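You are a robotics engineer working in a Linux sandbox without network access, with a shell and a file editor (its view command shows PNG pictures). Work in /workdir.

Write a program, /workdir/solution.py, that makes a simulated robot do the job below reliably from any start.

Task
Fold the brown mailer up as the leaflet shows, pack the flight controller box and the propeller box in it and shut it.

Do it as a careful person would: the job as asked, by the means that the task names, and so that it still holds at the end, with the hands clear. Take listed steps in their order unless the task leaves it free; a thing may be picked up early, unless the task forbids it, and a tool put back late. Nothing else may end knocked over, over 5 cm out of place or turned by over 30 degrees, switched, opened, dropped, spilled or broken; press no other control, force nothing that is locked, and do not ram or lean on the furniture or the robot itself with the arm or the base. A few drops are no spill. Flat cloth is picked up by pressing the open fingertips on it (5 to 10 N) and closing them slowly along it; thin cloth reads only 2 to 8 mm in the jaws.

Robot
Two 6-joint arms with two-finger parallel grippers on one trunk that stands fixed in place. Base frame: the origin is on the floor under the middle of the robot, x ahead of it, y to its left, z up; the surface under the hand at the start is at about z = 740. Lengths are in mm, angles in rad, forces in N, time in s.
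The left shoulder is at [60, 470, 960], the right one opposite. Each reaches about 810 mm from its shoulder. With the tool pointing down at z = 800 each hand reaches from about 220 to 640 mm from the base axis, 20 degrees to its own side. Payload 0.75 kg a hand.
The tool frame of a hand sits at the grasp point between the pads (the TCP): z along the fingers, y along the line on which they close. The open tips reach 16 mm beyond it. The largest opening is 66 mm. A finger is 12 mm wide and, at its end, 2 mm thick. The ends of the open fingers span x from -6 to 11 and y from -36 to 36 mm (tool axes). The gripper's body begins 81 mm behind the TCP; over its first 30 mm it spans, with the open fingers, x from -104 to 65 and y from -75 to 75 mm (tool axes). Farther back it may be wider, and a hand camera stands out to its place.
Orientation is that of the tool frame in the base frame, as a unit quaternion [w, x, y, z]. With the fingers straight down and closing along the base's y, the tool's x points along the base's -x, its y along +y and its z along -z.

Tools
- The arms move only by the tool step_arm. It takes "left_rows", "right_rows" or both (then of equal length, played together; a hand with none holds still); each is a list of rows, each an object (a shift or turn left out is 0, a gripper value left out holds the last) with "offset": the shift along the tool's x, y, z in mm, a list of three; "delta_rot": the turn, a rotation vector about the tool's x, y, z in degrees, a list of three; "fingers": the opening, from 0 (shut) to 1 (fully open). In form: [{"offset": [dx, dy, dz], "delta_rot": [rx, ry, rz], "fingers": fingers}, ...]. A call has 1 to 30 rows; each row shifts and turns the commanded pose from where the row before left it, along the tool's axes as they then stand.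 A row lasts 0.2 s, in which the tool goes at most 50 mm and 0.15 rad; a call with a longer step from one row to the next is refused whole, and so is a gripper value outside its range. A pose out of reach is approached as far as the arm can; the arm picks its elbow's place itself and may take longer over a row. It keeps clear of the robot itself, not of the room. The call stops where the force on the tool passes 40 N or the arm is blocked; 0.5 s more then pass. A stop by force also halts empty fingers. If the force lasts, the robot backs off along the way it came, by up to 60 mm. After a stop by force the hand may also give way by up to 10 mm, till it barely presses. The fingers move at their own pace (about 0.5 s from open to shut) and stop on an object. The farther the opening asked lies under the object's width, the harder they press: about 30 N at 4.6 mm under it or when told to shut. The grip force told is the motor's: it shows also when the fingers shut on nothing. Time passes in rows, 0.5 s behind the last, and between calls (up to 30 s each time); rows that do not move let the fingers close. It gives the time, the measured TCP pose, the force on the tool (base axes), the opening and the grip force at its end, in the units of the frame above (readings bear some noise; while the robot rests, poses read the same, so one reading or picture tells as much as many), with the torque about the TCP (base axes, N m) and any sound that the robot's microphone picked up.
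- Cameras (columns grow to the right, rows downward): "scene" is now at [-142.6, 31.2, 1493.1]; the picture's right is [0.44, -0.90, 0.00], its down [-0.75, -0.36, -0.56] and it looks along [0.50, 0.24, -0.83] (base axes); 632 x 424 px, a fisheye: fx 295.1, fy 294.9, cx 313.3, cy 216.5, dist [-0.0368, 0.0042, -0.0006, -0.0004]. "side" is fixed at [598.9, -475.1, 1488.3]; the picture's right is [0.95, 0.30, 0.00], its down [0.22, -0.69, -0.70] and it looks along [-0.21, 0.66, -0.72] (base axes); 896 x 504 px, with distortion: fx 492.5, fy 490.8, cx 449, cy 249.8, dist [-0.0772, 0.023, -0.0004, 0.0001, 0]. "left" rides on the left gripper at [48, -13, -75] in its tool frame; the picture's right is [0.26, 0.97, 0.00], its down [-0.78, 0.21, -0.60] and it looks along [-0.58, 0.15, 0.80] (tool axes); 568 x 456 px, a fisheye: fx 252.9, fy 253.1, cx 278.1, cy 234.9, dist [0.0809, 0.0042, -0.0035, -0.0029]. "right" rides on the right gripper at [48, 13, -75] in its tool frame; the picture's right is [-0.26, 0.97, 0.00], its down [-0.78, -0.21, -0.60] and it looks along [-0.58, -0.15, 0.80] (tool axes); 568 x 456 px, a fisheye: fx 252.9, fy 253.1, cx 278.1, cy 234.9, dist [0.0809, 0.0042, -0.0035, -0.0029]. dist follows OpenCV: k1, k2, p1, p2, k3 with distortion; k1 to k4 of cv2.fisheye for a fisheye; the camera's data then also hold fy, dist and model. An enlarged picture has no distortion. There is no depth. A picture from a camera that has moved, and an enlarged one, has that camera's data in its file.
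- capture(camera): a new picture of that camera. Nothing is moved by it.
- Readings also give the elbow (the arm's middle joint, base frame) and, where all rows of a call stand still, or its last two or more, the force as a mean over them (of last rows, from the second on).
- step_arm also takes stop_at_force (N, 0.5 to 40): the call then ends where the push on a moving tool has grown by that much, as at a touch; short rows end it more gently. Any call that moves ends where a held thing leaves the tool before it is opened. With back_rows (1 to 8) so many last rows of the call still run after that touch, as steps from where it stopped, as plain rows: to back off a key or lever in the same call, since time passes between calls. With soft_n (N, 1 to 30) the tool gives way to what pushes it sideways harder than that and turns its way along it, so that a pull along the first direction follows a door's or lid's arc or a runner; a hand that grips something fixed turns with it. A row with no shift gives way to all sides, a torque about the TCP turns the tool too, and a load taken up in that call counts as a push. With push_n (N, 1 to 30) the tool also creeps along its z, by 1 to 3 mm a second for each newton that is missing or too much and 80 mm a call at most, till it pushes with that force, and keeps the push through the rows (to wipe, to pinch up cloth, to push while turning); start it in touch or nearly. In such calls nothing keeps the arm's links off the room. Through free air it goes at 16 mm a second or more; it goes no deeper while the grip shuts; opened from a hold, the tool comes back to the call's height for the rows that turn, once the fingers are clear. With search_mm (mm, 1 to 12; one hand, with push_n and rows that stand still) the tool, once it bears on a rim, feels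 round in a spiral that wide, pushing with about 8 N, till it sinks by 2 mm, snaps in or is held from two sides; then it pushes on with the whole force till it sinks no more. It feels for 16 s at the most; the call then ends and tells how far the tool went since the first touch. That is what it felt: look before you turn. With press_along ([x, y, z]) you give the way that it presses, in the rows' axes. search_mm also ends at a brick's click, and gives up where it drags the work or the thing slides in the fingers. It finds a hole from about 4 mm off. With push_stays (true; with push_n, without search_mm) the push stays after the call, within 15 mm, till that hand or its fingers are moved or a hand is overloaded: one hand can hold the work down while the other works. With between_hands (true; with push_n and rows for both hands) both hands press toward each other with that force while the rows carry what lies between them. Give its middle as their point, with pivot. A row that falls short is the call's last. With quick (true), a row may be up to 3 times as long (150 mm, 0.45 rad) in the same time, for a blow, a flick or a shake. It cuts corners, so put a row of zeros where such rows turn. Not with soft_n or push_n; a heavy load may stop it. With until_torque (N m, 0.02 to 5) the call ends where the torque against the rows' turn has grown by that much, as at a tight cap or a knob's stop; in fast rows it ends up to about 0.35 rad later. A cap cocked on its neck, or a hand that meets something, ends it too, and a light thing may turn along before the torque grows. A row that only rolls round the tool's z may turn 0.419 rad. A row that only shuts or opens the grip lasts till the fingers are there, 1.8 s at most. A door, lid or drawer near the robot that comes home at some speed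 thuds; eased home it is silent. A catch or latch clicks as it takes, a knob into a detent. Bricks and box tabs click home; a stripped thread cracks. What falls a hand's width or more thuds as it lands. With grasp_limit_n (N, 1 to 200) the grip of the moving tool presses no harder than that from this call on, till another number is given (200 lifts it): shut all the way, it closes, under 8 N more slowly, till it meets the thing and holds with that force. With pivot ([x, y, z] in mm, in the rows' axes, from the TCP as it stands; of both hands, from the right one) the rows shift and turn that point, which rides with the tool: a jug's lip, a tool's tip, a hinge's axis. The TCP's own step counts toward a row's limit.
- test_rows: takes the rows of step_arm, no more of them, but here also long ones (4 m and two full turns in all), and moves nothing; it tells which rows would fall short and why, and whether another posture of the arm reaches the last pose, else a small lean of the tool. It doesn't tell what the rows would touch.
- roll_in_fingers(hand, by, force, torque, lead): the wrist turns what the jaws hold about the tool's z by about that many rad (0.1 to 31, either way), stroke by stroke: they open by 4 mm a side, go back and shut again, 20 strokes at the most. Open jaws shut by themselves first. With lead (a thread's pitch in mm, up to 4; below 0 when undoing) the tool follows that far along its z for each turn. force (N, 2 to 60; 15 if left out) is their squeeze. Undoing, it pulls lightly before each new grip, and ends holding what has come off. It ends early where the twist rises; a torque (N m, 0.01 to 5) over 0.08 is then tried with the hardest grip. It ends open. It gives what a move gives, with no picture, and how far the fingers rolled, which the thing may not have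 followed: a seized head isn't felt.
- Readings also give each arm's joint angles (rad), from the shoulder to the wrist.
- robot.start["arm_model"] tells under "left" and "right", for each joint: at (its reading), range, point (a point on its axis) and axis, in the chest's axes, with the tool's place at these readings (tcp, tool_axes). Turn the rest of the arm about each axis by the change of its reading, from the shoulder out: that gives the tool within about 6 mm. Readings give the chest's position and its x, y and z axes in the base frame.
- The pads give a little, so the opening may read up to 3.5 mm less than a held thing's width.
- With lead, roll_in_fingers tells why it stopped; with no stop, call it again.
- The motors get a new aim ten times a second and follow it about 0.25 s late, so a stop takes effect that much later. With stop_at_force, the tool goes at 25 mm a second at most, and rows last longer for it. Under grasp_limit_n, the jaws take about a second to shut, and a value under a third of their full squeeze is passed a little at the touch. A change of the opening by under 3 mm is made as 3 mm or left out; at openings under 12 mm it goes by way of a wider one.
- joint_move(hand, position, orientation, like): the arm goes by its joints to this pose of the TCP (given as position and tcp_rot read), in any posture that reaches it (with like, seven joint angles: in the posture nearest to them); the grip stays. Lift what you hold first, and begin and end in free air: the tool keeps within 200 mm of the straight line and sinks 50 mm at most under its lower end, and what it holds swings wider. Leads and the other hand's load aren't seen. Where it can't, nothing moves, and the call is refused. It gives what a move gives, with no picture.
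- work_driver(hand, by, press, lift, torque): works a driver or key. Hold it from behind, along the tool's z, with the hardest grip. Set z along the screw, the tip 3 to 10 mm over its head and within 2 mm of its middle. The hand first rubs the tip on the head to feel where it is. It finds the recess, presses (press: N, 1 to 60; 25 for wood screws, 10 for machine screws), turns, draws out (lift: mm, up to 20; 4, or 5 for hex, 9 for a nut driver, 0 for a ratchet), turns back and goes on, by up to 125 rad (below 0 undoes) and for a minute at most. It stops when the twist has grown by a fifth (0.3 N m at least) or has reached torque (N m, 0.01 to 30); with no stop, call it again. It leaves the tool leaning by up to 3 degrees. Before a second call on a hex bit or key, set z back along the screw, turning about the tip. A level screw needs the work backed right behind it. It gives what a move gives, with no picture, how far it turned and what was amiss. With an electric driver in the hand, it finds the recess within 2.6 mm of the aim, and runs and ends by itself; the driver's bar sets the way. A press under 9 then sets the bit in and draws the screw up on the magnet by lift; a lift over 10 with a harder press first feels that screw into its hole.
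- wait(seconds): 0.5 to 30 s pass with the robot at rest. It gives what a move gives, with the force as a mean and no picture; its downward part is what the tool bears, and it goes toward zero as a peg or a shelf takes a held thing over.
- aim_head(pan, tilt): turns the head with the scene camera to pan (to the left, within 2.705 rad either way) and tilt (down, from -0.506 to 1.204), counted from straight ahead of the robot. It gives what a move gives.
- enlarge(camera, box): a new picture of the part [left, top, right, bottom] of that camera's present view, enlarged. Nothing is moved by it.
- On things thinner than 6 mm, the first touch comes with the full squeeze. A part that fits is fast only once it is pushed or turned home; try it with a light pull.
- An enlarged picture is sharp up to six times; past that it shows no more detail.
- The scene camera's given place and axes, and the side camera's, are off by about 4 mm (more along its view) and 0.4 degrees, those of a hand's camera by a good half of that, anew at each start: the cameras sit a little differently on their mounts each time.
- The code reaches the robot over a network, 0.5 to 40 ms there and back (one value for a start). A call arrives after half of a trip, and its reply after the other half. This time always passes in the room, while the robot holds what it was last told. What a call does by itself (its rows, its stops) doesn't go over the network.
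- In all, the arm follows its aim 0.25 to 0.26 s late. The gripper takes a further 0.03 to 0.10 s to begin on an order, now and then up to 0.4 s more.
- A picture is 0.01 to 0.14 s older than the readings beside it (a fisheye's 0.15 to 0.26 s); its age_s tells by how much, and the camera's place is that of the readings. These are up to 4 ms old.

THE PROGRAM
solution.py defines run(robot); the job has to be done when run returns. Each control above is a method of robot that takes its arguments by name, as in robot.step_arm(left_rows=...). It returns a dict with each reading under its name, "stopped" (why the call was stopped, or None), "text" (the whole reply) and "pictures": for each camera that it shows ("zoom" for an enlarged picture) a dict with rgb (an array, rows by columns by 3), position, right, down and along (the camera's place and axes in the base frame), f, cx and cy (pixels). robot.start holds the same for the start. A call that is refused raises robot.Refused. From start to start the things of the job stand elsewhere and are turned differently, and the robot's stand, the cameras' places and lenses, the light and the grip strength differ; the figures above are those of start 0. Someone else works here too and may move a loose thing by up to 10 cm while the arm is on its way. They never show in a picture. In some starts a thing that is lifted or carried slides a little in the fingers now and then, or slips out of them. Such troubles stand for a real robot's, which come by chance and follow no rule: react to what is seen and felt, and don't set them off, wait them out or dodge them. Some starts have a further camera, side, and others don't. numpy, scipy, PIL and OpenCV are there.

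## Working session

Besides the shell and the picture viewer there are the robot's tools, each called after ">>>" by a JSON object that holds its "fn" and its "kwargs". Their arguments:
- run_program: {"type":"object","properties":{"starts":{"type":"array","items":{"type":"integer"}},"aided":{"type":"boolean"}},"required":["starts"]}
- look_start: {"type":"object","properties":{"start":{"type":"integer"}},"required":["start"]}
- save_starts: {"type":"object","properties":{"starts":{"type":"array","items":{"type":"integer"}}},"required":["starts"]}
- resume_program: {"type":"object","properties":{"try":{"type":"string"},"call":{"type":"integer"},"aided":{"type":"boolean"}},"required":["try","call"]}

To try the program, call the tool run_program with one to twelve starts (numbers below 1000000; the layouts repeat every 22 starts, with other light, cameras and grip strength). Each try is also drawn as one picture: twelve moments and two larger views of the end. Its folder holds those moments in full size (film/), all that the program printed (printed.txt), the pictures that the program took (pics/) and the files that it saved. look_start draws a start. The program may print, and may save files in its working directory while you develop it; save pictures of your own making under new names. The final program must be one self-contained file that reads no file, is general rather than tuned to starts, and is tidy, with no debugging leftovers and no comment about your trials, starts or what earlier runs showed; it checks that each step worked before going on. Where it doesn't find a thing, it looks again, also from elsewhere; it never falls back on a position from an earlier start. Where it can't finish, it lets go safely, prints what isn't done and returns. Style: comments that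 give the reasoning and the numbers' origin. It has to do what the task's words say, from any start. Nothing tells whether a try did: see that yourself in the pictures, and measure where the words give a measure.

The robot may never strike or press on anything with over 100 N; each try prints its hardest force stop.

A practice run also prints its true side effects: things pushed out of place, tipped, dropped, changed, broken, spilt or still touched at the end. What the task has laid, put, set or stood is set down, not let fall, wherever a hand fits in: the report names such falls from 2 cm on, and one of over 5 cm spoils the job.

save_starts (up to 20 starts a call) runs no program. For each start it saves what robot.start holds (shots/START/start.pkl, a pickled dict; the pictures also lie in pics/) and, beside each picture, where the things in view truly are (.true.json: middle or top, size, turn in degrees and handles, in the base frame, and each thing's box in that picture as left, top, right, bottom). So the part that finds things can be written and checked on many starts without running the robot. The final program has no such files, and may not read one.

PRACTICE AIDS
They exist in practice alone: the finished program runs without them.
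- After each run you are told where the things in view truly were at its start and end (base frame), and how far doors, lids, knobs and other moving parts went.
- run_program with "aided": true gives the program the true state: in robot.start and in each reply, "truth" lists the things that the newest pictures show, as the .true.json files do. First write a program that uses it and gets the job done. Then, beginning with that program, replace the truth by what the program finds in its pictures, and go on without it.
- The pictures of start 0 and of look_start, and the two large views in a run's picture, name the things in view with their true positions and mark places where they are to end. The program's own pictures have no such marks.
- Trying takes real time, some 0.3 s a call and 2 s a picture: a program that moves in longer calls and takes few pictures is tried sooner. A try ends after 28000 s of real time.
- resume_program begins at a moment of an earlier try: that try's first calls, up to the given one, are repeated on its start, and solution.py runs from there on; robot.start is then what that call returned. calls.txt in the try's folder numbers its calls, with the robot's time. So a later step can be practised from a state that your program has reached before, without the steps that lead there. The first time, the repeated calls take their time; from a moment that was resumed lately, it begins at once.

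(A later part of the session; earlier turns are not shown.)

```bash
cd /workdir; for s in 0 16; do echo "--- $s"; sed -n '/stage front/,$p' runs/048_start$s/log.txt | cut -c1-220 | head -60; done
```

```text
--- 0
== stage front call 155 t306 real 412
== stage raise_walls call 155 t306 real 412
-- folding the left ears in 0
align [-2.4  5.7  0. ] 4.79
hold [142.8  -2.4   2. ]
look 0.64 [372.2  75.6] -94.74 front=74 back=68 lid=-14 LFE=95 LBE=94 RFE=-22 
      true M[370.0, 77.0] -95.0 RFE=-21 RBE=-6
-- folding the right ears in 0
align [-0.2  8.4  0. ] 4.74
hold [141.2  -0.7   2.2]
  SHORT call 180 ["right hand out of reach, approached as far as the arm can: row 10 (row 10: the arm would meet the robot's body; short by 10.0 mm and 0.0 rad)"]
look 0.71 [370.9  77.5] -94.77 front=88 back=83 lid=-15 LFE=95 LBE=94 RFE=96 RBE=91 
      true M[368.0, 79.0] -95.0 LFE=94 LBE=92
== stage fold_ears call 192 t416 real 550
-- locking the left side wall 0
align [1.1 6.5 0. ] 4.77
hold [ 41.5 -12.5   3. ]
edge -0.28 [ 1.1 -2.5 -0. ]
look 0.71 [370.5  77.6] -94.8 front=86 back=82 lid=-15 LFE=95 LBE=94 LI=16 RFE=96 RBE=91 
      true M[368.0, 79.0] -95.0 front=90 back=81 lid=-13 LFE=94 LBE=92 LT=10 LI=5 RFE=95 RBE=94
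[126] M[368.0, 79.0, 741.0] y-95.0 t0 front=90 back=81 lid=-13 LBE=92 LT=24 LI=13 RFE=95 RBE=94  | l [ 42 -2 126] e[-1 -3 -1] F[ 3 -4 1] g66 | r [ 41 -12  3] e[-0 0 0] F[-0 0 18] g0
[190] M[368.0, 79.0, 741.0] y-95.0 t0 front=90 back=81 LFE=94 LBE=96 LI=21 RFE=95 RBE=94  | l [85 0 59] e[ 1 -0 -2] F[-1 2 3] g36 | r [ 41 -12  3] e[-0 0 -0] F[-0 0 20] g0
[232] M[368.0, 79.0, 741.0] y-95.0 t0 front=90 back=82 LFE=94 LT=76 LI=70 RFE=95 RBE=94  | l [79 5 24] e[ 4 4 -2] F[ 2 -3 4] g43 | r [ 41 -12  3] e[-0 0 0] F[ 0 -0 20] g0
  STOP call 215 stopped in row 7 (left hand): the held thing left the tool; the commanded pose is now the measured one
[265] M[368.0, 80.0, 741.0] y-95.0 t0 front=90 back=82 LT=69 LI=109 RFE=95 RBE=94  | l [92 4 32] e[3 4 2] F[-5 2 -3] g13 | r [ 41 -12  3] e[-0 -0 0] F[-5 2 11] g0
[down] M[367.0, 80.0, 741.0] y-94.0 t0 front=90 back=83 LT=72 LI=108 RFE=95 RBE=94  | l [92 2 17] e[2 2 1] F[-0 2 11] g10 | r [ 41 -13  3] e[-0 -1 0] F[-4 2 11] g0
[down] M[367.0, 79.0, 741.0] y-95.0 t0 front=89 back=82 LT=67 LI=113 RFE=95 RBE=94  | l [91 1 18] e[1 1 2] F[-0 3 16] g10 | r [ 42 -13  3] e[ 1 -1 0] F[-2 1 13] g0
[down] M[367.0, 78.0, 741.0] y-95.0 t0 front=89 back=82 LT=68 LI=112 RFE=95 RBE=94  | l [90 -0 17] e[ 0 -0 1] F[-3 4 13] g10 | r [ 43 -13  3] e[ 2 -1 0] F[-1 1 13] g0
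SNAG the tabs did not click
[snag] M[366.0, 77.0, 741.0] y-95.0 t0 LBE=88 LO=51 LT=42 LI=68  | l [231  3 124] e[ 0 -1 -0] F[-2 3 -0] g18 | r [233  2 128] e[0 0 0] F[-4 4 -1] g0
look 0.74 [368.2  75.3] -94.74 front=88 back=83 lid=-15 LFE=92 LBE=94 LO=49 LT=57 LI=54 RFE=96 RBE=91 
      true M[366.0, 77.0] -95.0 LT=42 LI=68
-- locking the left side wall 1
align [3.8 8.7 0. ] 4.74
hold [ 41.4 -14.2   3.2]
[190] M[367.0, 78.0, 741.0] y-95.0 t0 front=89 back=81 LO=84 LT=42 LI=68 RFE=95 RBE=94  | l [85 -1 66] e[ 1 -2 4] F[-0 0 2] g36 | r [ 42 -14  3] e[ 0 -0 0] F[-2 2 18] g0
  STOP call 253 stopped in row 11 (left hand): the held thing left the tool; the commanded pose is now the measured one
[232] M[367.0, 77.0, 741.0] y-95.0 t0 front=89 back=82 LFE=93 LO=87 LT=51 LI=91 RFE=95 RBE=94  | l [78 5 28] e[3 4 2] F[-3 3 -3] g43 | r [ 43 -15  4] e[ 1 -1 0] F[ 3 -3 13] g0
[265] M[367.0, 77.0, 741.0] y-95.0 t0 front=89 back=82 LT=63 LI=115 RFE=95 RBE=94  | l [93 6 33] e[4 5 3] F[-6 4 -4] g14 | r [ 43 -15  4] e[ 2 -1 0] F[ 1 0 14] g0
[down] M[367.0, 77.0, 741.0] y-95.0 t0 front=89 back=82 LT=67 LI=113 RFE=95 RBE=94  | l [91 3 19] e[1 3 3] F[ 0 3 13] g10 | r [ 43 -15  4] e[ 2 -1 0] F[ 1 -1 15] g0
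[down] M[367.0, 76.0, 741.0] y-96.0 t0 front=89 back=82 LT=65 LI=115 RFE=95 RBE=94  | l [91 4 20] e[1 4 4] F[-2 4 15] g9 | r [ 44 -15  3] e[ 2 -0 0] F[ 1 -1 15] g0
[down] M[368.0, 76.0, 741.0] y-96.0 t0 front=89 back=82 LT=65 LI=115 RFE=95 RBE=94  | l [91 3 22] e[1 3 6] F[-2 3 20] g9 | r [ 44 -14  3] e[ 2 -0 0] F[ 1 -0 15] g0
SNAG the tabs did not click
[snag] M[367.0, 76.0, 741.0] y-96.0 t0 LBE=88 LO=52 LT=42 LI=70  | l [232  3 124] e[ 0 -1 -0] F[-2 3 -1] g18 | r [232  1 127] e[0 0 0] F[-4 4 -1] g0
look 0.78 [369.4  74.3] -95.5 front=87 back=83 lid=-15 LFE=92 LBE=93 LO=49 LT=57 LI=55 RFE=95 RBE=91 
      true M[367.0, 76.0] -96.0 LT=42 LI=70
-- locking the left side wall 2
align [2.6 9.7 0. ] 5.5
hold [ 43.1 -11.5   3.4]
[190] M[367.0, 76.0, 741.0] y-96.0 t0 front=89 back=82 LBE=100 LO=80 LT=29 LI=86 RFE=95 RBE=94  | l [87 -3 57] e[ 3 -4 -4] F[-2 1 2] g38 | r [ 43 -11  3] e[ 0 0 -0] F[-0 0 19] g0
  STOP call 293 stopped in row 11 (left hand): the force on the tool passed its limit at 40 N (the readings are from after the stop); the commanded pose is now the measured one
SNAG stopped in row 11 (left hand): the force on the tool passed its limit at 40 N (the readings are from after the stop); the commanded pose is now the measured one
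[snag] M[369.0, 75.0, 741.0] y-96.0 t0 front=89 back=89 LFE=116 LBE=126 LT=32 LI=84 RFE=95 RBE=94  | l [72 6 52] e[0 0 0] F[ 0 -0 4] g44 | r [ 44 -11  3] e[0 0 0] F[-0 -0 3] g0
look 0.69 [369.5  71.4] -96.39 front=87 back=83 lid=-15 LFE=94 LBE=93 LO=52 LT=40 LI=65 RFE=94 RBE=91 
      true M[367.0, 73.0] -96.0 LT=38 LI=70
-- locking the left side wall 3
align [ 2.5 12.6  0. ] 6.39
hold [ 43.1 -11.4   3.2]
[190] M[367.0, 73.0, 741.0] y-96.0 t0 front=89 back=82 LFE=94 LBE=108 LO=82 LT=31 LI=82 RFE=95 RBE=94  | l [85 -4 58] e[ 2 -5 -4] F[-2 1 2] g37 | r [ 43 -11  3] e[-0 0 -0] F[-1 1 21] g0
  STOP call 311 stopped in row 11 (left hand): the force on the tool passed its limit at 42 N (the readings are from after the stop); the commanded pose is now the measured one
--- 16
== stage front call 200 t394 real 527
== stage raise_walls call 200 t394 real 527
-- folding the left ears in 0
align [-10.4  -3.8   0. ] 5.0
hold [140.8  -2.4   2. ]
look 0.65 [382.4  86.4] -94.65 front=74 back=69 lid=-19 LFE=98 LBE=95 LW=17 RFE=-23 
      true M[382.0, 89.0] -94.0 LW=16 RFE=-22 RBE=-11
-- folding the right ears in 0
align [-10.4  -2.4   0. ] 4.65
hold [141.3  -3.8   2.4]
look 0.73 [380.9  90. ] -94.67 front=89 back=83 lid=-19 LFE=98 LBE=95 LW=16 RFE=91 RBE=92 
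      true M[380.0, 92.0] -94.0 LFE=95 LBE=92 LW=16
== stage fold_ears call 237 t505 real 678
-- locking the left side wall 0
align [-8.9 -6.   0. ] 4.67
hold [ 42.3 -11.4   2. ]
edge -0.48 [ 1.6 -2.4  0.2]
look 0.71 [381.4  90.6] -95.0 front=87 back=82 lid=-19 LFE=95 LBE=94 LI=16 LW=17 RFE=89 RBE=87 
      true M[381.0, 93.0] -95.0 front=90 back=81 lid=-17 LFE=95 LBE=92 LT=11 RFE=95 RBE=94
[126] M[381.0, 93.0, 741.0] y-95.0 t0 front=90 back=81 lid=-17 LBE=92 LT=26 LI=10 LW=16 RFE=95 RBE=94  | l [ 43 -2 125] e[-1 -3 -2] F[ 4 -4 1] g66 | r [ 44 -11  2] e[ 1 0 -0] F[-3 1 18] g0
[190] M[381.0, 93.0, 741.0] y-95.0 t0 front=90 back=82 LFE=95 LBE=94 LI=25 LW=16 RFE=95 RBE=94  | l [85 1 58] e[ 1 -0 -4] F[-1 0 3] g36 | r [ 44 -11  2] e[ 1 0 -0] F[-3 1 19] g0
[232] M[381.0, 93.0, 741.0] y-95.0 t0 front=90 back=82 LFE=95 LBE=92 LI=67 LW=16 RFE=95 RBE=94  | l [78 3 23] e[ 3 2 -3] F[ 2 -3 5] g42 | r [ 44 -11  2] e[ 1 0 -0] F[-2 -1 19] g0
  STOP call 260 stopped in row 7 (left hand): the held thing left the tool; the commanded pose is now the measured one
[265] M[381.0, 93.0, 741.0] y-95.0 t0 front=90 back=82 LT=70 LI=106 LW=16 RFE=95 RBE=94  | l [90 3 32] e[1 2 2] F[-4 0 -3] g14 | r [ 45 -11  2] e[2 0 0] F[-0 1 11] g0
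[down] M[380.0, 93.0, 741.0] y-95.0 t0 front=90 back=83 LT=72 LI=108 LW=16 RFE=95 RBE=94  | l [91 1 17] e[1 1 1] F[ 0 3 11] g10 | r [ 45 -12  2] e[ 2 -1 -0] F[-0 -0 14] g0
[down] M[381.0, 92.0, 741.0] y-95.0 t0 front=89 back=83 LT=74 LI=106 LW=16 RFE=95 RBE=94  | l [90 1 18] e[-0 1 2] F[-2 5 11] g10 | r [ 46 -12  2] e[ 3 -1 0] F[ 0 -2 14] g0
[down] M[381.0, 92.0, 741.0] y-95.0 t0 front=89 back=83 LT=73 LI=107 LW=16 RFE=95 RBE=94  | l [90 1 18] e[-0 1 2] F[-2 4 16] g9 | r [ 46 -12  2] e[ 3 -0 0] F[-0 -1 14] g0
SNAG the tabs did not click
[snag] M[380.0, 92.0, 741.0] y-95.0 t0 LBE=87 LO=52 LT=45 LI=66 LW=16  | l [234  2 124] e[ 0 -0 0] F[-2 3 -2] g19 | r [233  3 127] e[0 0 0] F[-4 3 -1] g0
look 0.7 [380.8  89.4] -95.43 front=88 back=83 lid=-19 LFE=94 LBE=94 LO=50 LT=56 LI=54 LW=17 RFE=90 RBE=91 
      true M[380.0, 92.0] -95.0 LT=45 LI=66
-- locking the left side wall 1
align [-8.8 -5.4  0. ] 5.43
hold [ 43.6 -11.9   2.1]
[190] M[381.0, 92.0, 741.0] y-95.0 t0 front=89 back=82 LBE=97 LO=81 LT=38 LI=78 LW=16 RFE=95 RBE=94  | l [85 -2 57] e[ 2 -2 -5] F[-2 2 1] g37 | r [ 44 -12  2] e[ 0 -0 0] F[-7 2 13] g0
[232] M[381.0, 91.0, 741.0] y-96.0 t0 front=89 back=86 LFE=115 LBE=112 LT=24 LW=16 RFE=95 RBE=94  | l [71 9 46] e[-4 9 20] F[ 12 -17 33] g45 | r [ 45 -11  2] e[ 1 1 -0] F[-5 2 13] g0
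[265] M[381.0, 91.0, 741.0] y-96.0 t0 front=89 back=84 LT=68 LI=112 LW=16 RFE=95 RBE=94  | l [93 1 24] e[ 4 1 -6] F[-8 4 -7] g16 | r [ 45 -12  2] e[1 0 0] F[-6 3 14] g0
[down] M[380.0, 93.0, 741.0] y-95.0 t0 front=89 back=84 LT=74 LI=106 LW=16 RFE=95 RBE=94  | l [91 -3 11] e[ 1 -3 -5] F[-1 3 12] g10 | r [ 45 -13  2] e[ 1 -1 0] F[-5 1 13] g0
[down] M[380.0, 91.0, 741.0] y-96.0 t0 front=89 back=83 LT=76 LI=104 LW=16 RFE=95 RBE=94  | l [90 -2 9] e[ 0 -2 -7] F[-3 4 13] g10 | r [ 46 -13  2] e[ 2 -1 -0] F[-5 0 14] g0
[down] M[381.0, 91.0, 741.0] y-96.0 t0 front=89 back=83 LT=76 LI=104 LW=16 RFE=95 RBE=94  | l [90 -2 11] e[ 0 -2 -5] F[-4 4 16] g9 | r [ 46 -12  2] e[ 2 -1 -0] F[-3 0 15] g0
SNAG the tabs did not click
[snag] M[380.0, 90.0, 741.0] y-96.0 t0 LT=75 LI=104 LW=16  | l [234 -2 117] e[-0 -1 -0] F[-1 3 -1] g18 | r [235 -1 120] e[0 0 0] F[-3 2 -1] g0
look 0.67 [380.7  87.7] -96.26 front=87 back=85 lid=-20 LFE=93 LBE=94 LO=89 LT=25 LI=-7 LW=15 RFE=90 RBE=91 
      true M[380.0, 90.0] -96.0 LT=75 LW=16
-- locking the left side wall 2
align [-8.7 -3.7  0. ] 6.26
hold [ 43.  -12.4   2.1]
[190] M[380.0, 90.0, 741.0] y-96.0 t0 front=89 back=83 LT=75 LI=104 LW=16 RFE=95 RBE=94  | l [90 -2 53] e[ 6 -3 -8] F[-2 4 -2] g36 | r [ 43 -12  2] e[ 0 -0 -0] F[-4 2 17] g0
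[232] M[380.0, 90.0, 741.0] y-96.0 t0 front=89 back=83 LT=75 LI=104 LW=16 RFE=95 RBE=94  | l [82 2 22] e[ 7 1 -4] F[ 2 -2 1] g42 | r [ 43 -12  2] e[0 0 0] F[-4 1 18] g0
[265] M[380.0, 90.0, 741.0] y-96.0 t0 front=89 back=83 LT=74 LI=106 LW=16 RFE=95 RBE=94  | l [94 2 24] e[ 5 1 -6] F[-7 4 -6] g16 | r [ 43 -12  2] e[0 0 0] F[-4 1 17] g0
[down] M[378.0, 92.0, 741.0] y-95.0 t0 front=88 back=83 LT=75 LI=105 LW=16 RFE=95 RBE=94  | l [92 -4 10] e[ 2 -4 -6] F[-2 2 12] g10 | r [ 42 -14  2] e[-1 -2 -0] F[-6 2 17] g0
[down] M[378.0, 92.0, 741.0] y-95.0 t0 front=88 back=83 LT=77 LI=103 LW=16 RFE=95 RBE=94  | l [92 -4 9] e[ 2 -4 -7] F[-4 5 12] g10 | r [ 43 -14  2] e[-0 -2 -0] F[-5 0 19] g0
[down] M[378.0, 91.0, 741.0] y-96.0 t0 front=88 back=83 LT=78 LI=103 LW=16 RFE=95 RBE=94  | l [92 -2 12] e[ 2 -2 -4] F[-4 5 17] g10 | r [ 43 -14  2] e[ 0 -2 -0] F[-3 -0 19] g0
SNAG the tabs did not click
[snag] M[377.0, 91.0, 741.0] y-96.0 t0 LT=76 LI=103 LW=16  | l [238 -1 117] e[ 0 -1 -0] F[-2 1 -1] g18 | r [235  0 120] e[0 0 0] F[-4 2 -1] g0
look 0.67 [377.5  87.7] -95.74 front=87 back=85 lid=-21 LFE=95 LBE=94 LO=89 LT=24 LI=-6 LW=15 RFE=90 RBE=91 
      true M[377.0, 91.0] -96.0 LT=76 LW=16
-- locking the left side wall 3
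align [-5.5 -3.7  0. ] 5.74
hold [ 42.8 -11.9   2.3]
```

```bash
cd /workdir; sed -n '/^align/,$p' runs/048_start1/log.txt | grep -v '^  File\|^    [a-z]' | cut -c1-200 | head -70; echo; sed -n '/^align/,/stage back/p' runs/048_start19/log.txt | cut -c1-200 | grep -v '^box\|^carry\|^pick\|^down'
```

```text
align [-38.2  -4.4   0. ] -62.22
look 0.83 [364.7  88.9] -52.09  
      true M[360.0, 91.0] -52.0 
align [ 7.3 -4.9  0. ] -37.91
look 0.83 [359.7  86.1] -73.61  
      true M[355.0, 88.0] -73.0 
align [-2.  -2.1  0. ] -16.39
look 0.77 [348.4  83.9] -84.12  
      true M[344.0, 86.0] -84.0 
align [-2.   0.1  0. ] -5.88
look 0.81 [352.8  78.3] -86.36  
      true M[348.0, 80.0] -86.0 
align [-6.4  5.7  0. ] -3.64
look 0.8 [352.7  77.3] -86.75  
      true M[348.0, 79.0] -87.0 
align [-6.3  6.7  0. ] -3.25
look 0.81 [352.   76.7] -88.56  
      true M[348.0, 79.0] -88.0 
align [-5.6  7.3  0. ] -1.44
look 0.81 [356.2  79.5] -88.11  
      true M[352.0, 82.0] -88.0 
align [-9.8  4.5  0. ] -1.89
look 0.82 [356.8  80.3] -87.98  
      true M[352.0, 82.0] -88.0 
align [-10.4   3.7   0. ] -2.02
look 0.82 [357.   78.7] -88.0  
      true M[353.0, 81.0] -88.0 
align [-10.6   5.3   0. ] -2.0
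look 0.8 [356.2  76.6] -88.5  
      true M[352.0, 79.0] -88.0 
-- propeller box False 0
box prop 0.95 [315. 432. 740.] 48
look 0.84 [356.2  76.5] -88.51  
      true M[352.0, 79.0] -88.0 
box prop 0.95 [317. 433. 740.] 48
pick [-2.8  1.1  5.3] 14 48.0
carry 38.4 22.0
carry 38.4 22.0
carry 38.4 22.2
down [-0.4  0.7  5.4] 38.4
-- propeller box False 1
box prop 0.9 [398. 505. 740.] 57
-- flight controller box False 0
box flig 0.83 [ 567. -125.  740.] 179
== stage make_room call 169 t286 real 367
-- raising the back wall 0
align [-9.8  7.5  0. ] -1.49
hold [ 73.8 145.5   3.2]
edge 0.51 [-24.1  -8.1   3.3]
look 0.77 [356.1  76.3] -88.56  
      true M[352.0, 79.0] -88.0 
edge 0.7 [-1.6 -3.8 -0.2]
look 0.79 [357.   77.1] -89.28 LW=9 
      true M[352.0, 79.0] -89.0 LW=9
edge 0.39 [-2.1  0.2  0.2]
look 0.8 [357.7  78.2] -89.83 LW=18 
      true M[353.0, 80.0] -90.0 LW=18
  SHORT call 197 ["right hand out of reach, approached as far as the arm can: row 1 (row 1: the arm would meet the robot's body; short by 27.0 mm and 0.035 rad)"]
hold [ 19.7 -22.2  15.2]
SNAG the holding hand did not come down on the card
[snag] M[352.0, 80.0, 742.0] y-90.0 t0 LW=18  | l [157 173 45] e[ 1 -1 0] F[-2 5 -1] g50 | r [ 20 -22 15] e[-0 -2 11] F[-6 3 -3] g0
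look 0.79 [357.9  77.6] -90.15 LW=17 
      true M[352.0, 80.0] -90.0 
-- raising the back wall 1
align [-11.4   6.4   0. ] 0.15
hold [ 71.4 145.7   3.3]
edge 0.62 [-3.4 -2.7 -0.1]
look 0.79 [360.3  81.5] -90.58 LW=26 
      true M[355.0, 84.0] -90.0 LW=26
  SHORT call 220 ["right hand out of reach, approached as far as the arm can: row 1 (row 1: the arm would meet the robot's body; short by 24.0 mm and 0.035 rad)"]

align [ 36.9 -28.8   0. ] 30.69
look 0.8 [358.2  82.4] -98.91  
      true M[350.0, 79.0] -99.0 
align [13.8  1.6  0. ] 8.91
look 0.76 [362.6  79.1] -94.85  
      true M[354.0, 76.0] -95.0 
align [-2.   4.9  0. ] 4.85
look 0.82 [359.2  79.3] -92.39  
      true M[351.0, 76.0] -93.0 
align [1.4 4.7 0. ] 2.39
-- propeller box False 0
look 0.79 [359.3  79.6] -92.37  
      true M[351.0, 76.0] -93.0 
-- propeller box False 1
-- flight controller box False 0
== stage make_room call 99 t169 real 230
-- raising the back wall 0
align [1.3 4.4 0. ] 2.37
hold [ 72.9 146.2   3.3]
edge -0.39 [-0.7  1.   0. ]
look 0.74 [360.7  80.8] -93.27 LW=9 
      true M[352.0, 77.0] -94.0 LW=9
edge -0.41 [-2.8 -1.5  0.1]
look 0.77 [362.   81.6] -94.21 LW=23 
      true M[354.0, 78.0] -95.0 LW=23
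hold [ 21.4 -22.3   2.5]
[in] M[354.0, 78.0, 741.0] y-96.0 t0 back=4 LW=29  | l [ 64 182 38] e[ 7 2 -3] F[ 3 -2 -2] g66 | r [ 22 -22  2] e[ 1 0 -0] F[-5 2 18] g0
[96] M[354.0, 77.0, 741.0] y-96.0 t0 back=93 lid=7 LW=24  | l [ 89 17 128] e[-0 1 1] F[-1 6 -2] g66 | r [ 23 -22  2] e[ 1 0 -0] F[-6 2 18] g0
[behind] M[353.0, 75.0, 741.0] y-97.0 t0 back=33 LW=24  | l [ 73 102 67] e[0 0 0] F[5 1 6] g66 | r [ 25 -23  2] e[ 3 -0 -0] F[-2 1 21] g0
[110] M[353.0, 74.0, 741.0] y-97.0 t0 back=123 lid=-7 LW=24  | l [85 6 53] e[-1 -8 -0] F[ 7 -1 6] g66 | r [ 25 -23  2] e[ 4 -1 -0] F[ 1 1 23] g0
[158] M[352.0, 74.0, 741.0] y-97.0 t0 back=160 lid=-60 LBE=-72 LW=18 RBE=-76  | l [ 92 -10 28] e[0 1 3] F[ 3 10 24] g66 | r [ 25 -23  2] e[ 4 -1 -0] F[ 1 0 21] g0
look 0.66 [360.7  78. ] -96.06 back=92 lid=-31 LW=24 
      true M[352.0, 75.0] -96.0 LBE=-22 LW=24 RBE=-43
== stage back call 139 t255 real 363
align [11.3  6.   0. ] 6.06
hold [40.   0.3  2.2]
edge -0.27 [-1.4 -1.9  0.2]
look 0.71 [359.7  77.7] -95.87 back=93 lid=-32 LFE=16 LW=24 
      true M[352.0, 75.0] -96.0 back=91 lid=-31 LFE=17 RBE=-43
[75] M[352.0, 74.0, 741.0] y-96.0 t0 front=78 back=91 LFE=19 LBE=-22 LW=24 RBE=-43  | l [ 81 -42 67] e[ 5 -1 -5] F[ 2 -5 -7] g66 | r [41 2 2] e[ 1 1 -0] F[-2 2 19] g56
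[flat] M[352.0, 74.0, 741.0] y-96.0 t0 front=3 back=91 lid=-31 RBE=-43  | l [113 -90 35] e[-1 1 1] F[ 0 -2 6] g65 | r [41 2 2] e[ 1 0 -0] F[-2 3 20] g56
hold [41.  33.6  2.5]
[behind] M[351.0, 73.0, 741.0] y-96.0 t0 front=24 back=89 lid=-31 LFE=21 LBE=-22 RBE=-43  | l [ 51 -102  38] e[-0 1 -0] F[ 1 -1 2] g66 | r [41 34 2] e[ 0 0 -0] F[-5 3 19] g56
[110] M[355.0, 74.0, 742.0] y-99.0 t0 front=106 back=88 lid=-31 LFE=12 LBE=-22 LO=-2 LW=24 RBE=-43  | l [ 66 -16 69] e[2 2 2] F[ 2 -7 7] g54 | r [41 35 3] e[0 1 0] F[-6 4 19] g55
[158] M[358.0, 73.0, 741.0] y-101.0 t0 front=150 back=87 lid=-31 LFE=-37 LBE=-22 RFE=-42 RBE=-43  | l [64 -5 27] e[ -1 -10 -3] F[ 9 -14 24] g30 | r [43 36 2] e[ 2 3 -0] F[-0 1 19] g55
look 0.61 [364.8  75.7] -100.26 front=88 back=88 lid=-32 LFE=-15 LW=24 RFE=-22 
      true M[357.0, 73.0] -101.0 LFE=-15 RFE=-22 RBE=-43
== stage front call 174 t336 real 481
== stage raise_walls call 174 t336 real 481
-- folding the left ears in 0
align [7.2 8.3 0. ] 10.26
look 0.66 [365.4  80.8] -94.49 front=88 back=88 lid=-31 LFE=-16 LW=24 RFE=-22 
      true M[358.0, 78.0] -95.0 
align [6.6 3.2 0. ] 4.49
look 0.61 [366.6  80.7] -94.19 front=88 back=87 lid=-31 LFE=-16 LW=24 RFE=-22 
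      true M[359.0, 78.0] -94.0 
align [5.4 3.3 0. ] 4.19
look 0.6 [366.8  80.8] -93.79 front=88 back=87 lid=-31 LFE=-16 LW=24 RFE=-22 
      true M[359.0, 78.0] -94.0 
align [5.2 3.2 0. ] 3.79
look 0.64 [367.3  81.3] -93.15 front=88 back=87 lid=-31 LFE=-15 LW=24 RFE=-22 
      true M[360.0, 78.0] -93.0 
align [4.7 2.7 0. ] 3.15
look 0.63 [368.9  81.6] -93.06 front=88 back=87 lid=-31 LFE=-16 LW=23 RFE=-22 
      true M[361.0, 79.0] -93.0 
align [3.1 2.4 0. ] 3.06
look 0.58 [369.7  81.4] -92.84 front=88 back=87 lid=-31 LFE=-16 LW=24 RFE=-22 
      true M[362.0, 78.0] -93.0 
align [2.3 2.6 0. ] 2.84
look 0.59 [370.7  81.2] -92.56 front=88 back=87 lid=-30 LFE=-17 LW=23 RFE=-22 
      true M[362.0, 78.0] -93.0 
align [1.3 2.8 0. ] 2.56
look 0.62 [371.9  81.4] -92.23 front=88 back=87 lid=-30 LFE=-16 LW=23 RFE=-22 
      true M[364.0, 78.0] -92.0 
align [0.1 2.6 0. ] 2.23
hold [142.2  -3.9   2.4]
look 0.57 [371.2  77.7] -92.12 front=73 back=82 lid=-31 LFE=95 LBE=96 LW=24 RFE=-22 
      true M[363.0, 74.0] -92.0 LW=24 RFE=-21 RBE=-43
-- folding the right ears in 0
align [0.8 6.3 0. ] 2.12
hold [141.3  -2.9   2.7]
look 0.73 [371.5  80. ] -92.19 front=88 back=93 lid=-31 LFE=94 LBE=96 LW=23 RFE=94 RBE=89 
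      true M[362.0, 76.0] -92.0 LBE=94 LW=24
== stage fold_ears call 299 t574 real 803
-- locking the left side wall 0
align [0.5 4.  0. ] 2.19
hold [ 42.9 -11.9   2.3]
edge -0.34 [-1.2 -1.3  0.2]
look 0.65 [370.8  79.3] -92.27 front=87 back=92 lid=-29 LFE=98 LBE=95 LI=15 LW=23 RFE=93 RBE=86 
      true M[362.0, 76.0] -93.0 front=90 back=92 lid=-31 LFE=95 LBE=94 LT=8 RFE=95 RBE=92
[126] M[362.0, 76.0, 741.0] y-93.0 t0 front=90 back=90 lid=-31 LFE=95 LBE=94 LT=22 LI=11 LW=24 RFE=95 RBE=92  | l [ 43 -1 126] e[ 0 -2 -1] F[ 5 -3 1] g66 | r [ 43 -11  2] e[0 0 0] F[-1 -1 19] g0
[190] M[362.0, 76.0, 741.0] y-93.0 t0 front=90 back=90 LFE=95 LBE=94 LO=88 LT=83 LI=13 LW=24 RFE=95 RBE=92  | l [86 1 61] e[ 2 0 -1] F[-3 3 1] g36 | r [ 43 -11  2] e[0 0 0] F[-2 0 17] g0
[232] M[362.0, 76.0, 741.0] y-93.0 t0 front=90 back=90 LFE=94 LBE=94 LT=99 LI=46 LW=24 RFE=95 RBE=92  | l [79 5 26] e[ 3 4 -0] F[ 2 -2 3] g42 | r [ 43 -11  2] e[0 0 0] F[-2 0 18] g0
[265] M[361.0, 77.0, 741.0] y-92.0 t0 front=90 back=90 LT=73 LW=24 RFE=95 RBE=92  | l [89 4 29] e[-0 3 -1] F[-9 3 -6] g16 | r [ 42 -11  2] e[-0 -0 0] F[-2 -0 17] g0
  SOUND call 325 ['heard: click, click']
[down] M[360.0, 78.0, 741.0] y-92.0 t0 front=88 back=88 LW=24 RFE=95 RBE=92  | l [92 -1 13] e[ 2 -1 -3] F[-2 2 10] g10 | r [ 41 -12  2] e[-1 -1 -0] F[-2 -0 18] g0
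look 0.68 [367.8  80. ] -91.5 front=87 back=89 lid=-31 LFE=90 LBE=90 LO=89 LT=78 LI=100 LW=24 RFE=93 RBE=90 
      true M[360.0, 76.0] -92.0 LFE=90 LBE=90 LO=90 LT=82 LI=98 LW=24 RBE=92
== stage roll_left call 330 t640 real 914
-- locking the right side wall 0
align [4.2 4.  0. ] 1.5
hold [ 43.4 -11.    3. ]
edge -0.27 [-2.9 -3.   0.1]
look 0.62 [367.6  83.8] -91.91 front=86 back=89 lid=-30 LFE=91 LBE=90 LO=89 LT=78 LI=100 LW=22 RFE=94 RBE=90 RI=12 
      true M[359.0, 80.0] -92.0 front=88 back=88 LFE=90 LBE=90 LO=90 LT=82 LI=98 RFE=95 RT=6 RI=5
[126] M[359.0, 81.0, 741.0] y-92.0 t0 front=88 back=88 lid=-30 RT=20 RI=16  | l [ 41 -11  3] e[ 1 -0 0] F[-2 -1 18] g0 | r [ 44  1 125] e[ 1 0 -3] F[ 6 -3 1] g66
[190] M[359.0, 81.0, 741.0] y-92.0 t0 front=88 back=88 RFE=95 RBE=92 RT=91 RI=17  | l [ 41 -11  3] e[ 1 -0 0] F[-2 1 19] g0 | r [86 0 56] e[ 2 -0 -5] F[ 4 -3 4] g36
[232] M[359.0, 81.0, 741.0] y-92.0 t0 front=88 back=88 RFE=93 RBE=92 RT=99 RI=45  | l [ 41 -11  3] e[ 1 -0 0] F[-2 0 19] g0 | r [78 5 25] e[ 3 4 -1] F[ 4 -2 3] g42
[265] M[358.0, 80.0, 742.0] y-93.0 t0 front=88 back=88 RT=74  | l [ 40 -12  3] e[ 0 -1 0] F[-4 1 18] g0 | r [88 3 27] e[-1 3 -3] F[-12  4 -6] g16
  SOUND call 355 ['heard: click, click']
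[down] M[357.0, 80.0, 741.0] y-93.0 t0 front=88 back=88  | l [ 40 -12  3] e[ 0 -1 0] F[-3 1 18] g0 | r [92 -0 10] e[ 2 -0 -6] F[-5 3 9] g10
look 0.67 [364.5  85.2] -92.76 front=88 back=90 lid=-31 LFE=91 LBE=90 LO=89 LT=76 LI=100 LW=22 RFE=92 RBE=92 RO=124 RT=81 RI=100 
      true M[356.0, 82.0] -93.0 LO=90 LT=82 LI=97 LW=24 RFE=90 RBE=90 RO=90 RT=82 RI=97
== stage roll_right call 360 t705 real 1028
== stage roll_sides call 360 t705 real 1028
-- flight controller box True 0
look 0.65 [364.2  85. ] -92.79 front=88 back=90 lid=-31 LFE=91 LBE=90 LO=89 LT=74 LI=100 LW=22 RFE=93 RBE=92 RO=124 RT=81 RI=100 
      true M[356.0, 82.0] -93.0 LT=82 LW=24 RO=90 RT=82
align [ 7.8 -1.   0. ] 2.79
in hand 0.91 [ 0. -1.  0.]
in tray [30.   2.1  2.8] 89.79
-- propeller box True 0
look 0.63 [364.4  85.5] -92.77 front=88 back=90 lid=-31 LFE=92 LBE=90 LO=89 LT=73 LI=100 LW=23 RFE=92 RBE=92 RO=124 RT=81 RI=100 
      true M[356.0, 82.0] -93.0 LT=82 LW=24 RO=90 RT=82
align [ 7.6 -1.5  0. ] 2.77
in hand 0.84 [1. 1. 0.]
in tray [-35.    2.9   2.8] 270.77
== stage pack_both call 405 t787 real 1127
-- folding the flap and the right wing 0
align [ 7.6 -1.5  0. ] 2.77
hold [36.4 -8.9 20.9]
[pinched] M[356.0, 82.0, 741.0] y-93.0 t0 front=89 back=89 lid=-31 RI=97  | l [37 -9 21] e[ 0 0 -0] F[-1 2 18] g0 | r [ 56 137 193] e[ 1 2 -0] F[ 6 -6 0] g2
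[135] M[357.0, 83.0, 741.0] y-93.0 t0 front=89 back=89 lid=-30 flap=133  | l [37 -8 21] e[ 1 0 -0] F[-0 1 18] g0 | r [ 55 75 149] e[0 2 1] F[ 5 -4 3] g2
[flap] M[357.0, 83.0, 741.0] y-93.0 t0 front=89 back=90 lid=-30 RI=97  | l [37 -9 21] e[ 1 0 -0] F[-0 -1 18] g0 | r [194 57 232] e[0 0 0] F[-3 3 -2] g36
look 0.51 [365.   85.9] -92.11 front=88 back=91 lid=-31 flap=69 LFE=92 LBE=90 LO=89 LT=73 LI=100 LW=22 RFE=92 RBE=92 RO=125 RT=80 RI=100 
      true M[357.0, 83.0] -93.0 front=89 back=90 lid=-30 LFE=90 LBE=90 LO=90 LT=82 LI=97 RFE=90 RO=90 RT=82 RI=97
[w50] M[357.0, 83.0, 741.0] y-93.0 t0 front=90 back=91 LI=97 RI=97 RW=38  | l [37 -9 21] e[ 1 0 -0] F[-1 1 19] g0 | r [111 68 116] e[-0 2 1] F[-0 6 -4] g48
[w140] M[357.0, 83.0, 741.0] y-93.0 t0 front=90 back=90 lid=-37 flap=69 LI=97 RW=132  | l [37 -9 21] e[ 1 0 -0] F[-1 0 18] g0 | r [ 61 85 121] e[3 7 1] F[ 4 -5 2] g30
[w172] M[357.0, 83.0, 741.0] y-93.0 t0 front=90 back=90 lid=-30 flap=69 LI=97 RW=172  | l [37 -9 21] e[ 1 0 -0] F[-0 0 17] g0 | r [ 52 87 119] e[3 8 0] F[ 5 -3 1] g6
[wing] M[357.0, 83.0, 741.0] y-93.0 t0 front=90 back=90 lid=-32 LI=97 RI=97  | l [37 -9 21] e[ 1 0 -0] F[-0 -0 18] g0 | r [215 78 116] e[0 0 0] F[-1 4 -4] g50
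look 0.62 [364.5  85.8] -92.42 front=88 back=89 lid=-30 flap=68 LFE=92 LBE=90 LO=89 LT=71 LI=101 LW=22 RFE=92 RBE=92 RO=129 RT=80 RI=100 RW=95 
      true M[357.0, 83.0] -93.0 LFE=90 LBE=90 LO=90 LT=82 LI=97 LW=23 RO=90 RT=82 RW=97
-- folding the flap and the left wing 0
align [ 7.5 -1.8  0. ] 2.42
hold [31.8 -6.7 20.1]
[w50] M[357.0, 83.0, 741.0] y-93.0 t0 front=90 back=90 LI=97 LW=54 RI=97  | l [110 64 116] e[-1 -2 1] F[ 2 6 -3] g49 | r [32 -7 20] e[ 1 -1 -0] F[-2 1 16] g0
[w140] M[357.0, 83.0, 741.0] y-93.0 t0 front=90 back=90 lid=-35 flap=69 LW=129 RI=97  | l [ 62 80 118] e[ 4 2 -1] F[ 3 -5 2] g30 | r [32 -7 20] e[ 1 -0 -0] F[-2 1 16] g0
[w172] M[357.0, 83.0, 741.0] y-93.0 t0 front=90 back=90 lid=-28 flap=69 LW=172 RI=97  | l [ 55 84 116] e[ 6 5 -2] F[ 4 -2 1] g6 | r [33 -7 20] e[ 1 -1 -0] F[-2 1 17] g0
[wing] M[357.0, 83.0, 741.0] y-93.0 t0 front=90 back=90 LI=97 RI=97 RW=97  | l [215 74 114] e[0 0 0] F[-1 -5 2] g50 | r [33 -7 20] e[ 1 -1 -0] F[-1 1 17] g0
look 0.64 [365.3  85.5] -92.49 front=88 back=88 lid=-28 flap=68 LFE=92 LBE=90 LO=89 LT=70 LI=101 LW=98 RFE=92 RBE=92 RO=135 RT=79 RI=100 RW=95 
      true M[357.0, 83.0] -93.0 LBE=90 LO=90 LT=82 LW=97 RFE=90 RBE=90 RO=90 RT=82 RI=97 RW=97
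== stage fold_lid_parts call 451 t896 real 1334
-- shutting the lid 0
align [ 6.7 -1.5  0. ] 2.49
SNAG the left hand cannot reach [415. 319. 940.]
[snag] M[357.0, 83.0, 741.0] y-93.0 t0 LW=97 RI=97 RW=97  | l [236 -1 122] e[ 1 -1 1] F[ 0 2 -2] g50 | r [234 -1 119] e[0 0 0] F[-2 3 -2] g0
look 0.67 [365.2  85.6] -92.52 front=88 back=88 lid=-26 flap=66 LFE=92 LBE=90 LO=89 LT=68 LI=100 LW=99 RFE=92 RBE=92 RO=135 RT=80 RI=100 RW=95 
      true M[357.0, 83.0] -93.0 LT=82 LW=97 RO=90 RT=82 RW=97
-- shutting the lid 1
align [ 6.8 -1.6  0. ] 2.52
SNAG the left hand cannot reach [415. 319. 940.]
[snag] M[357.0, 83.0, 741.0] y-93.0 t0 RI=97 RW=97  | r [235 -4 118] e[0 0 0] F[ 0 -0 2] g0
look 0.63 [365.3  85.5] -92.51 front=88 back=88 lid=-27 flap=67 LFE=92 LBE=90 LO=89 LT=67 LI=100 LW=99 RFE=92 RBE=92 RO=135 RT=80 RI=100 RW=95 
      true M[357.0, 83.0] -93.0 LT=82 LW=97 RO=90 RT=82 RW=97
-- shutting the lid 2
align [ 6.7 -1.5  0. ] 2.51
SNAG the left hand cannot reach [416. 319. 940.]
[snag] M[357.0, 83.0, 741.0] y-93.0 t0 RI=97 RW=97  | r [235 -3 118] e[0 0 0] F[1 1 2] g0
look 0.6 [365.   85.6] -92.52 front=88 back=87 lid=-25 flap=65 LFE=92 LBE=90 LO=89 LT=66 LI=100 LW=99 RFE=92 RBE=92 RO=135 RT=80 RI=100 RW=95 
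      true M[357.0, 83.0] -93.0 LT=82 LW=97 RO=90 RT=82 RW=97
Traceback (most recent call last):
  File "solution.py", line 1646, in do
    (getattr(s.F,f) if isinstance(f,str) else f)();s.stage(f if isinstance(f,str) else f.__name__)
    ~~~~~~~~~~~~~~~~~~~~~~~~~~~~~~~~~~~~~~~~~~~~^^
  File "solution.py", line 1565, in shut
    self.persist("shutting the lid", lambda attempt: self.tuck(), {"lid": 90, "flap": 88}, lambda angles: self.lid > 85)
    ~~~~~~~~~~~~^^^^^^^^^^^^^^^^^^^^^^^^^^^^^^^^^^^^^^^^^^^^^^^^^^^^^^^^^^^^^^^^^^^^^^^^^^^^^^^^^^^^^^^^^^^^^^^^^^^^^^^^
  File "solution.py", line 881, in persist
    raise Trouble(f"{what} did not work in {tries} tries")
<run_path>.Trouble: shutting the lid did not work in 3 tries

[ERR] M[357.0, 83.0, 741.0] y-93.0 t0 LW=97 RW=97 
```

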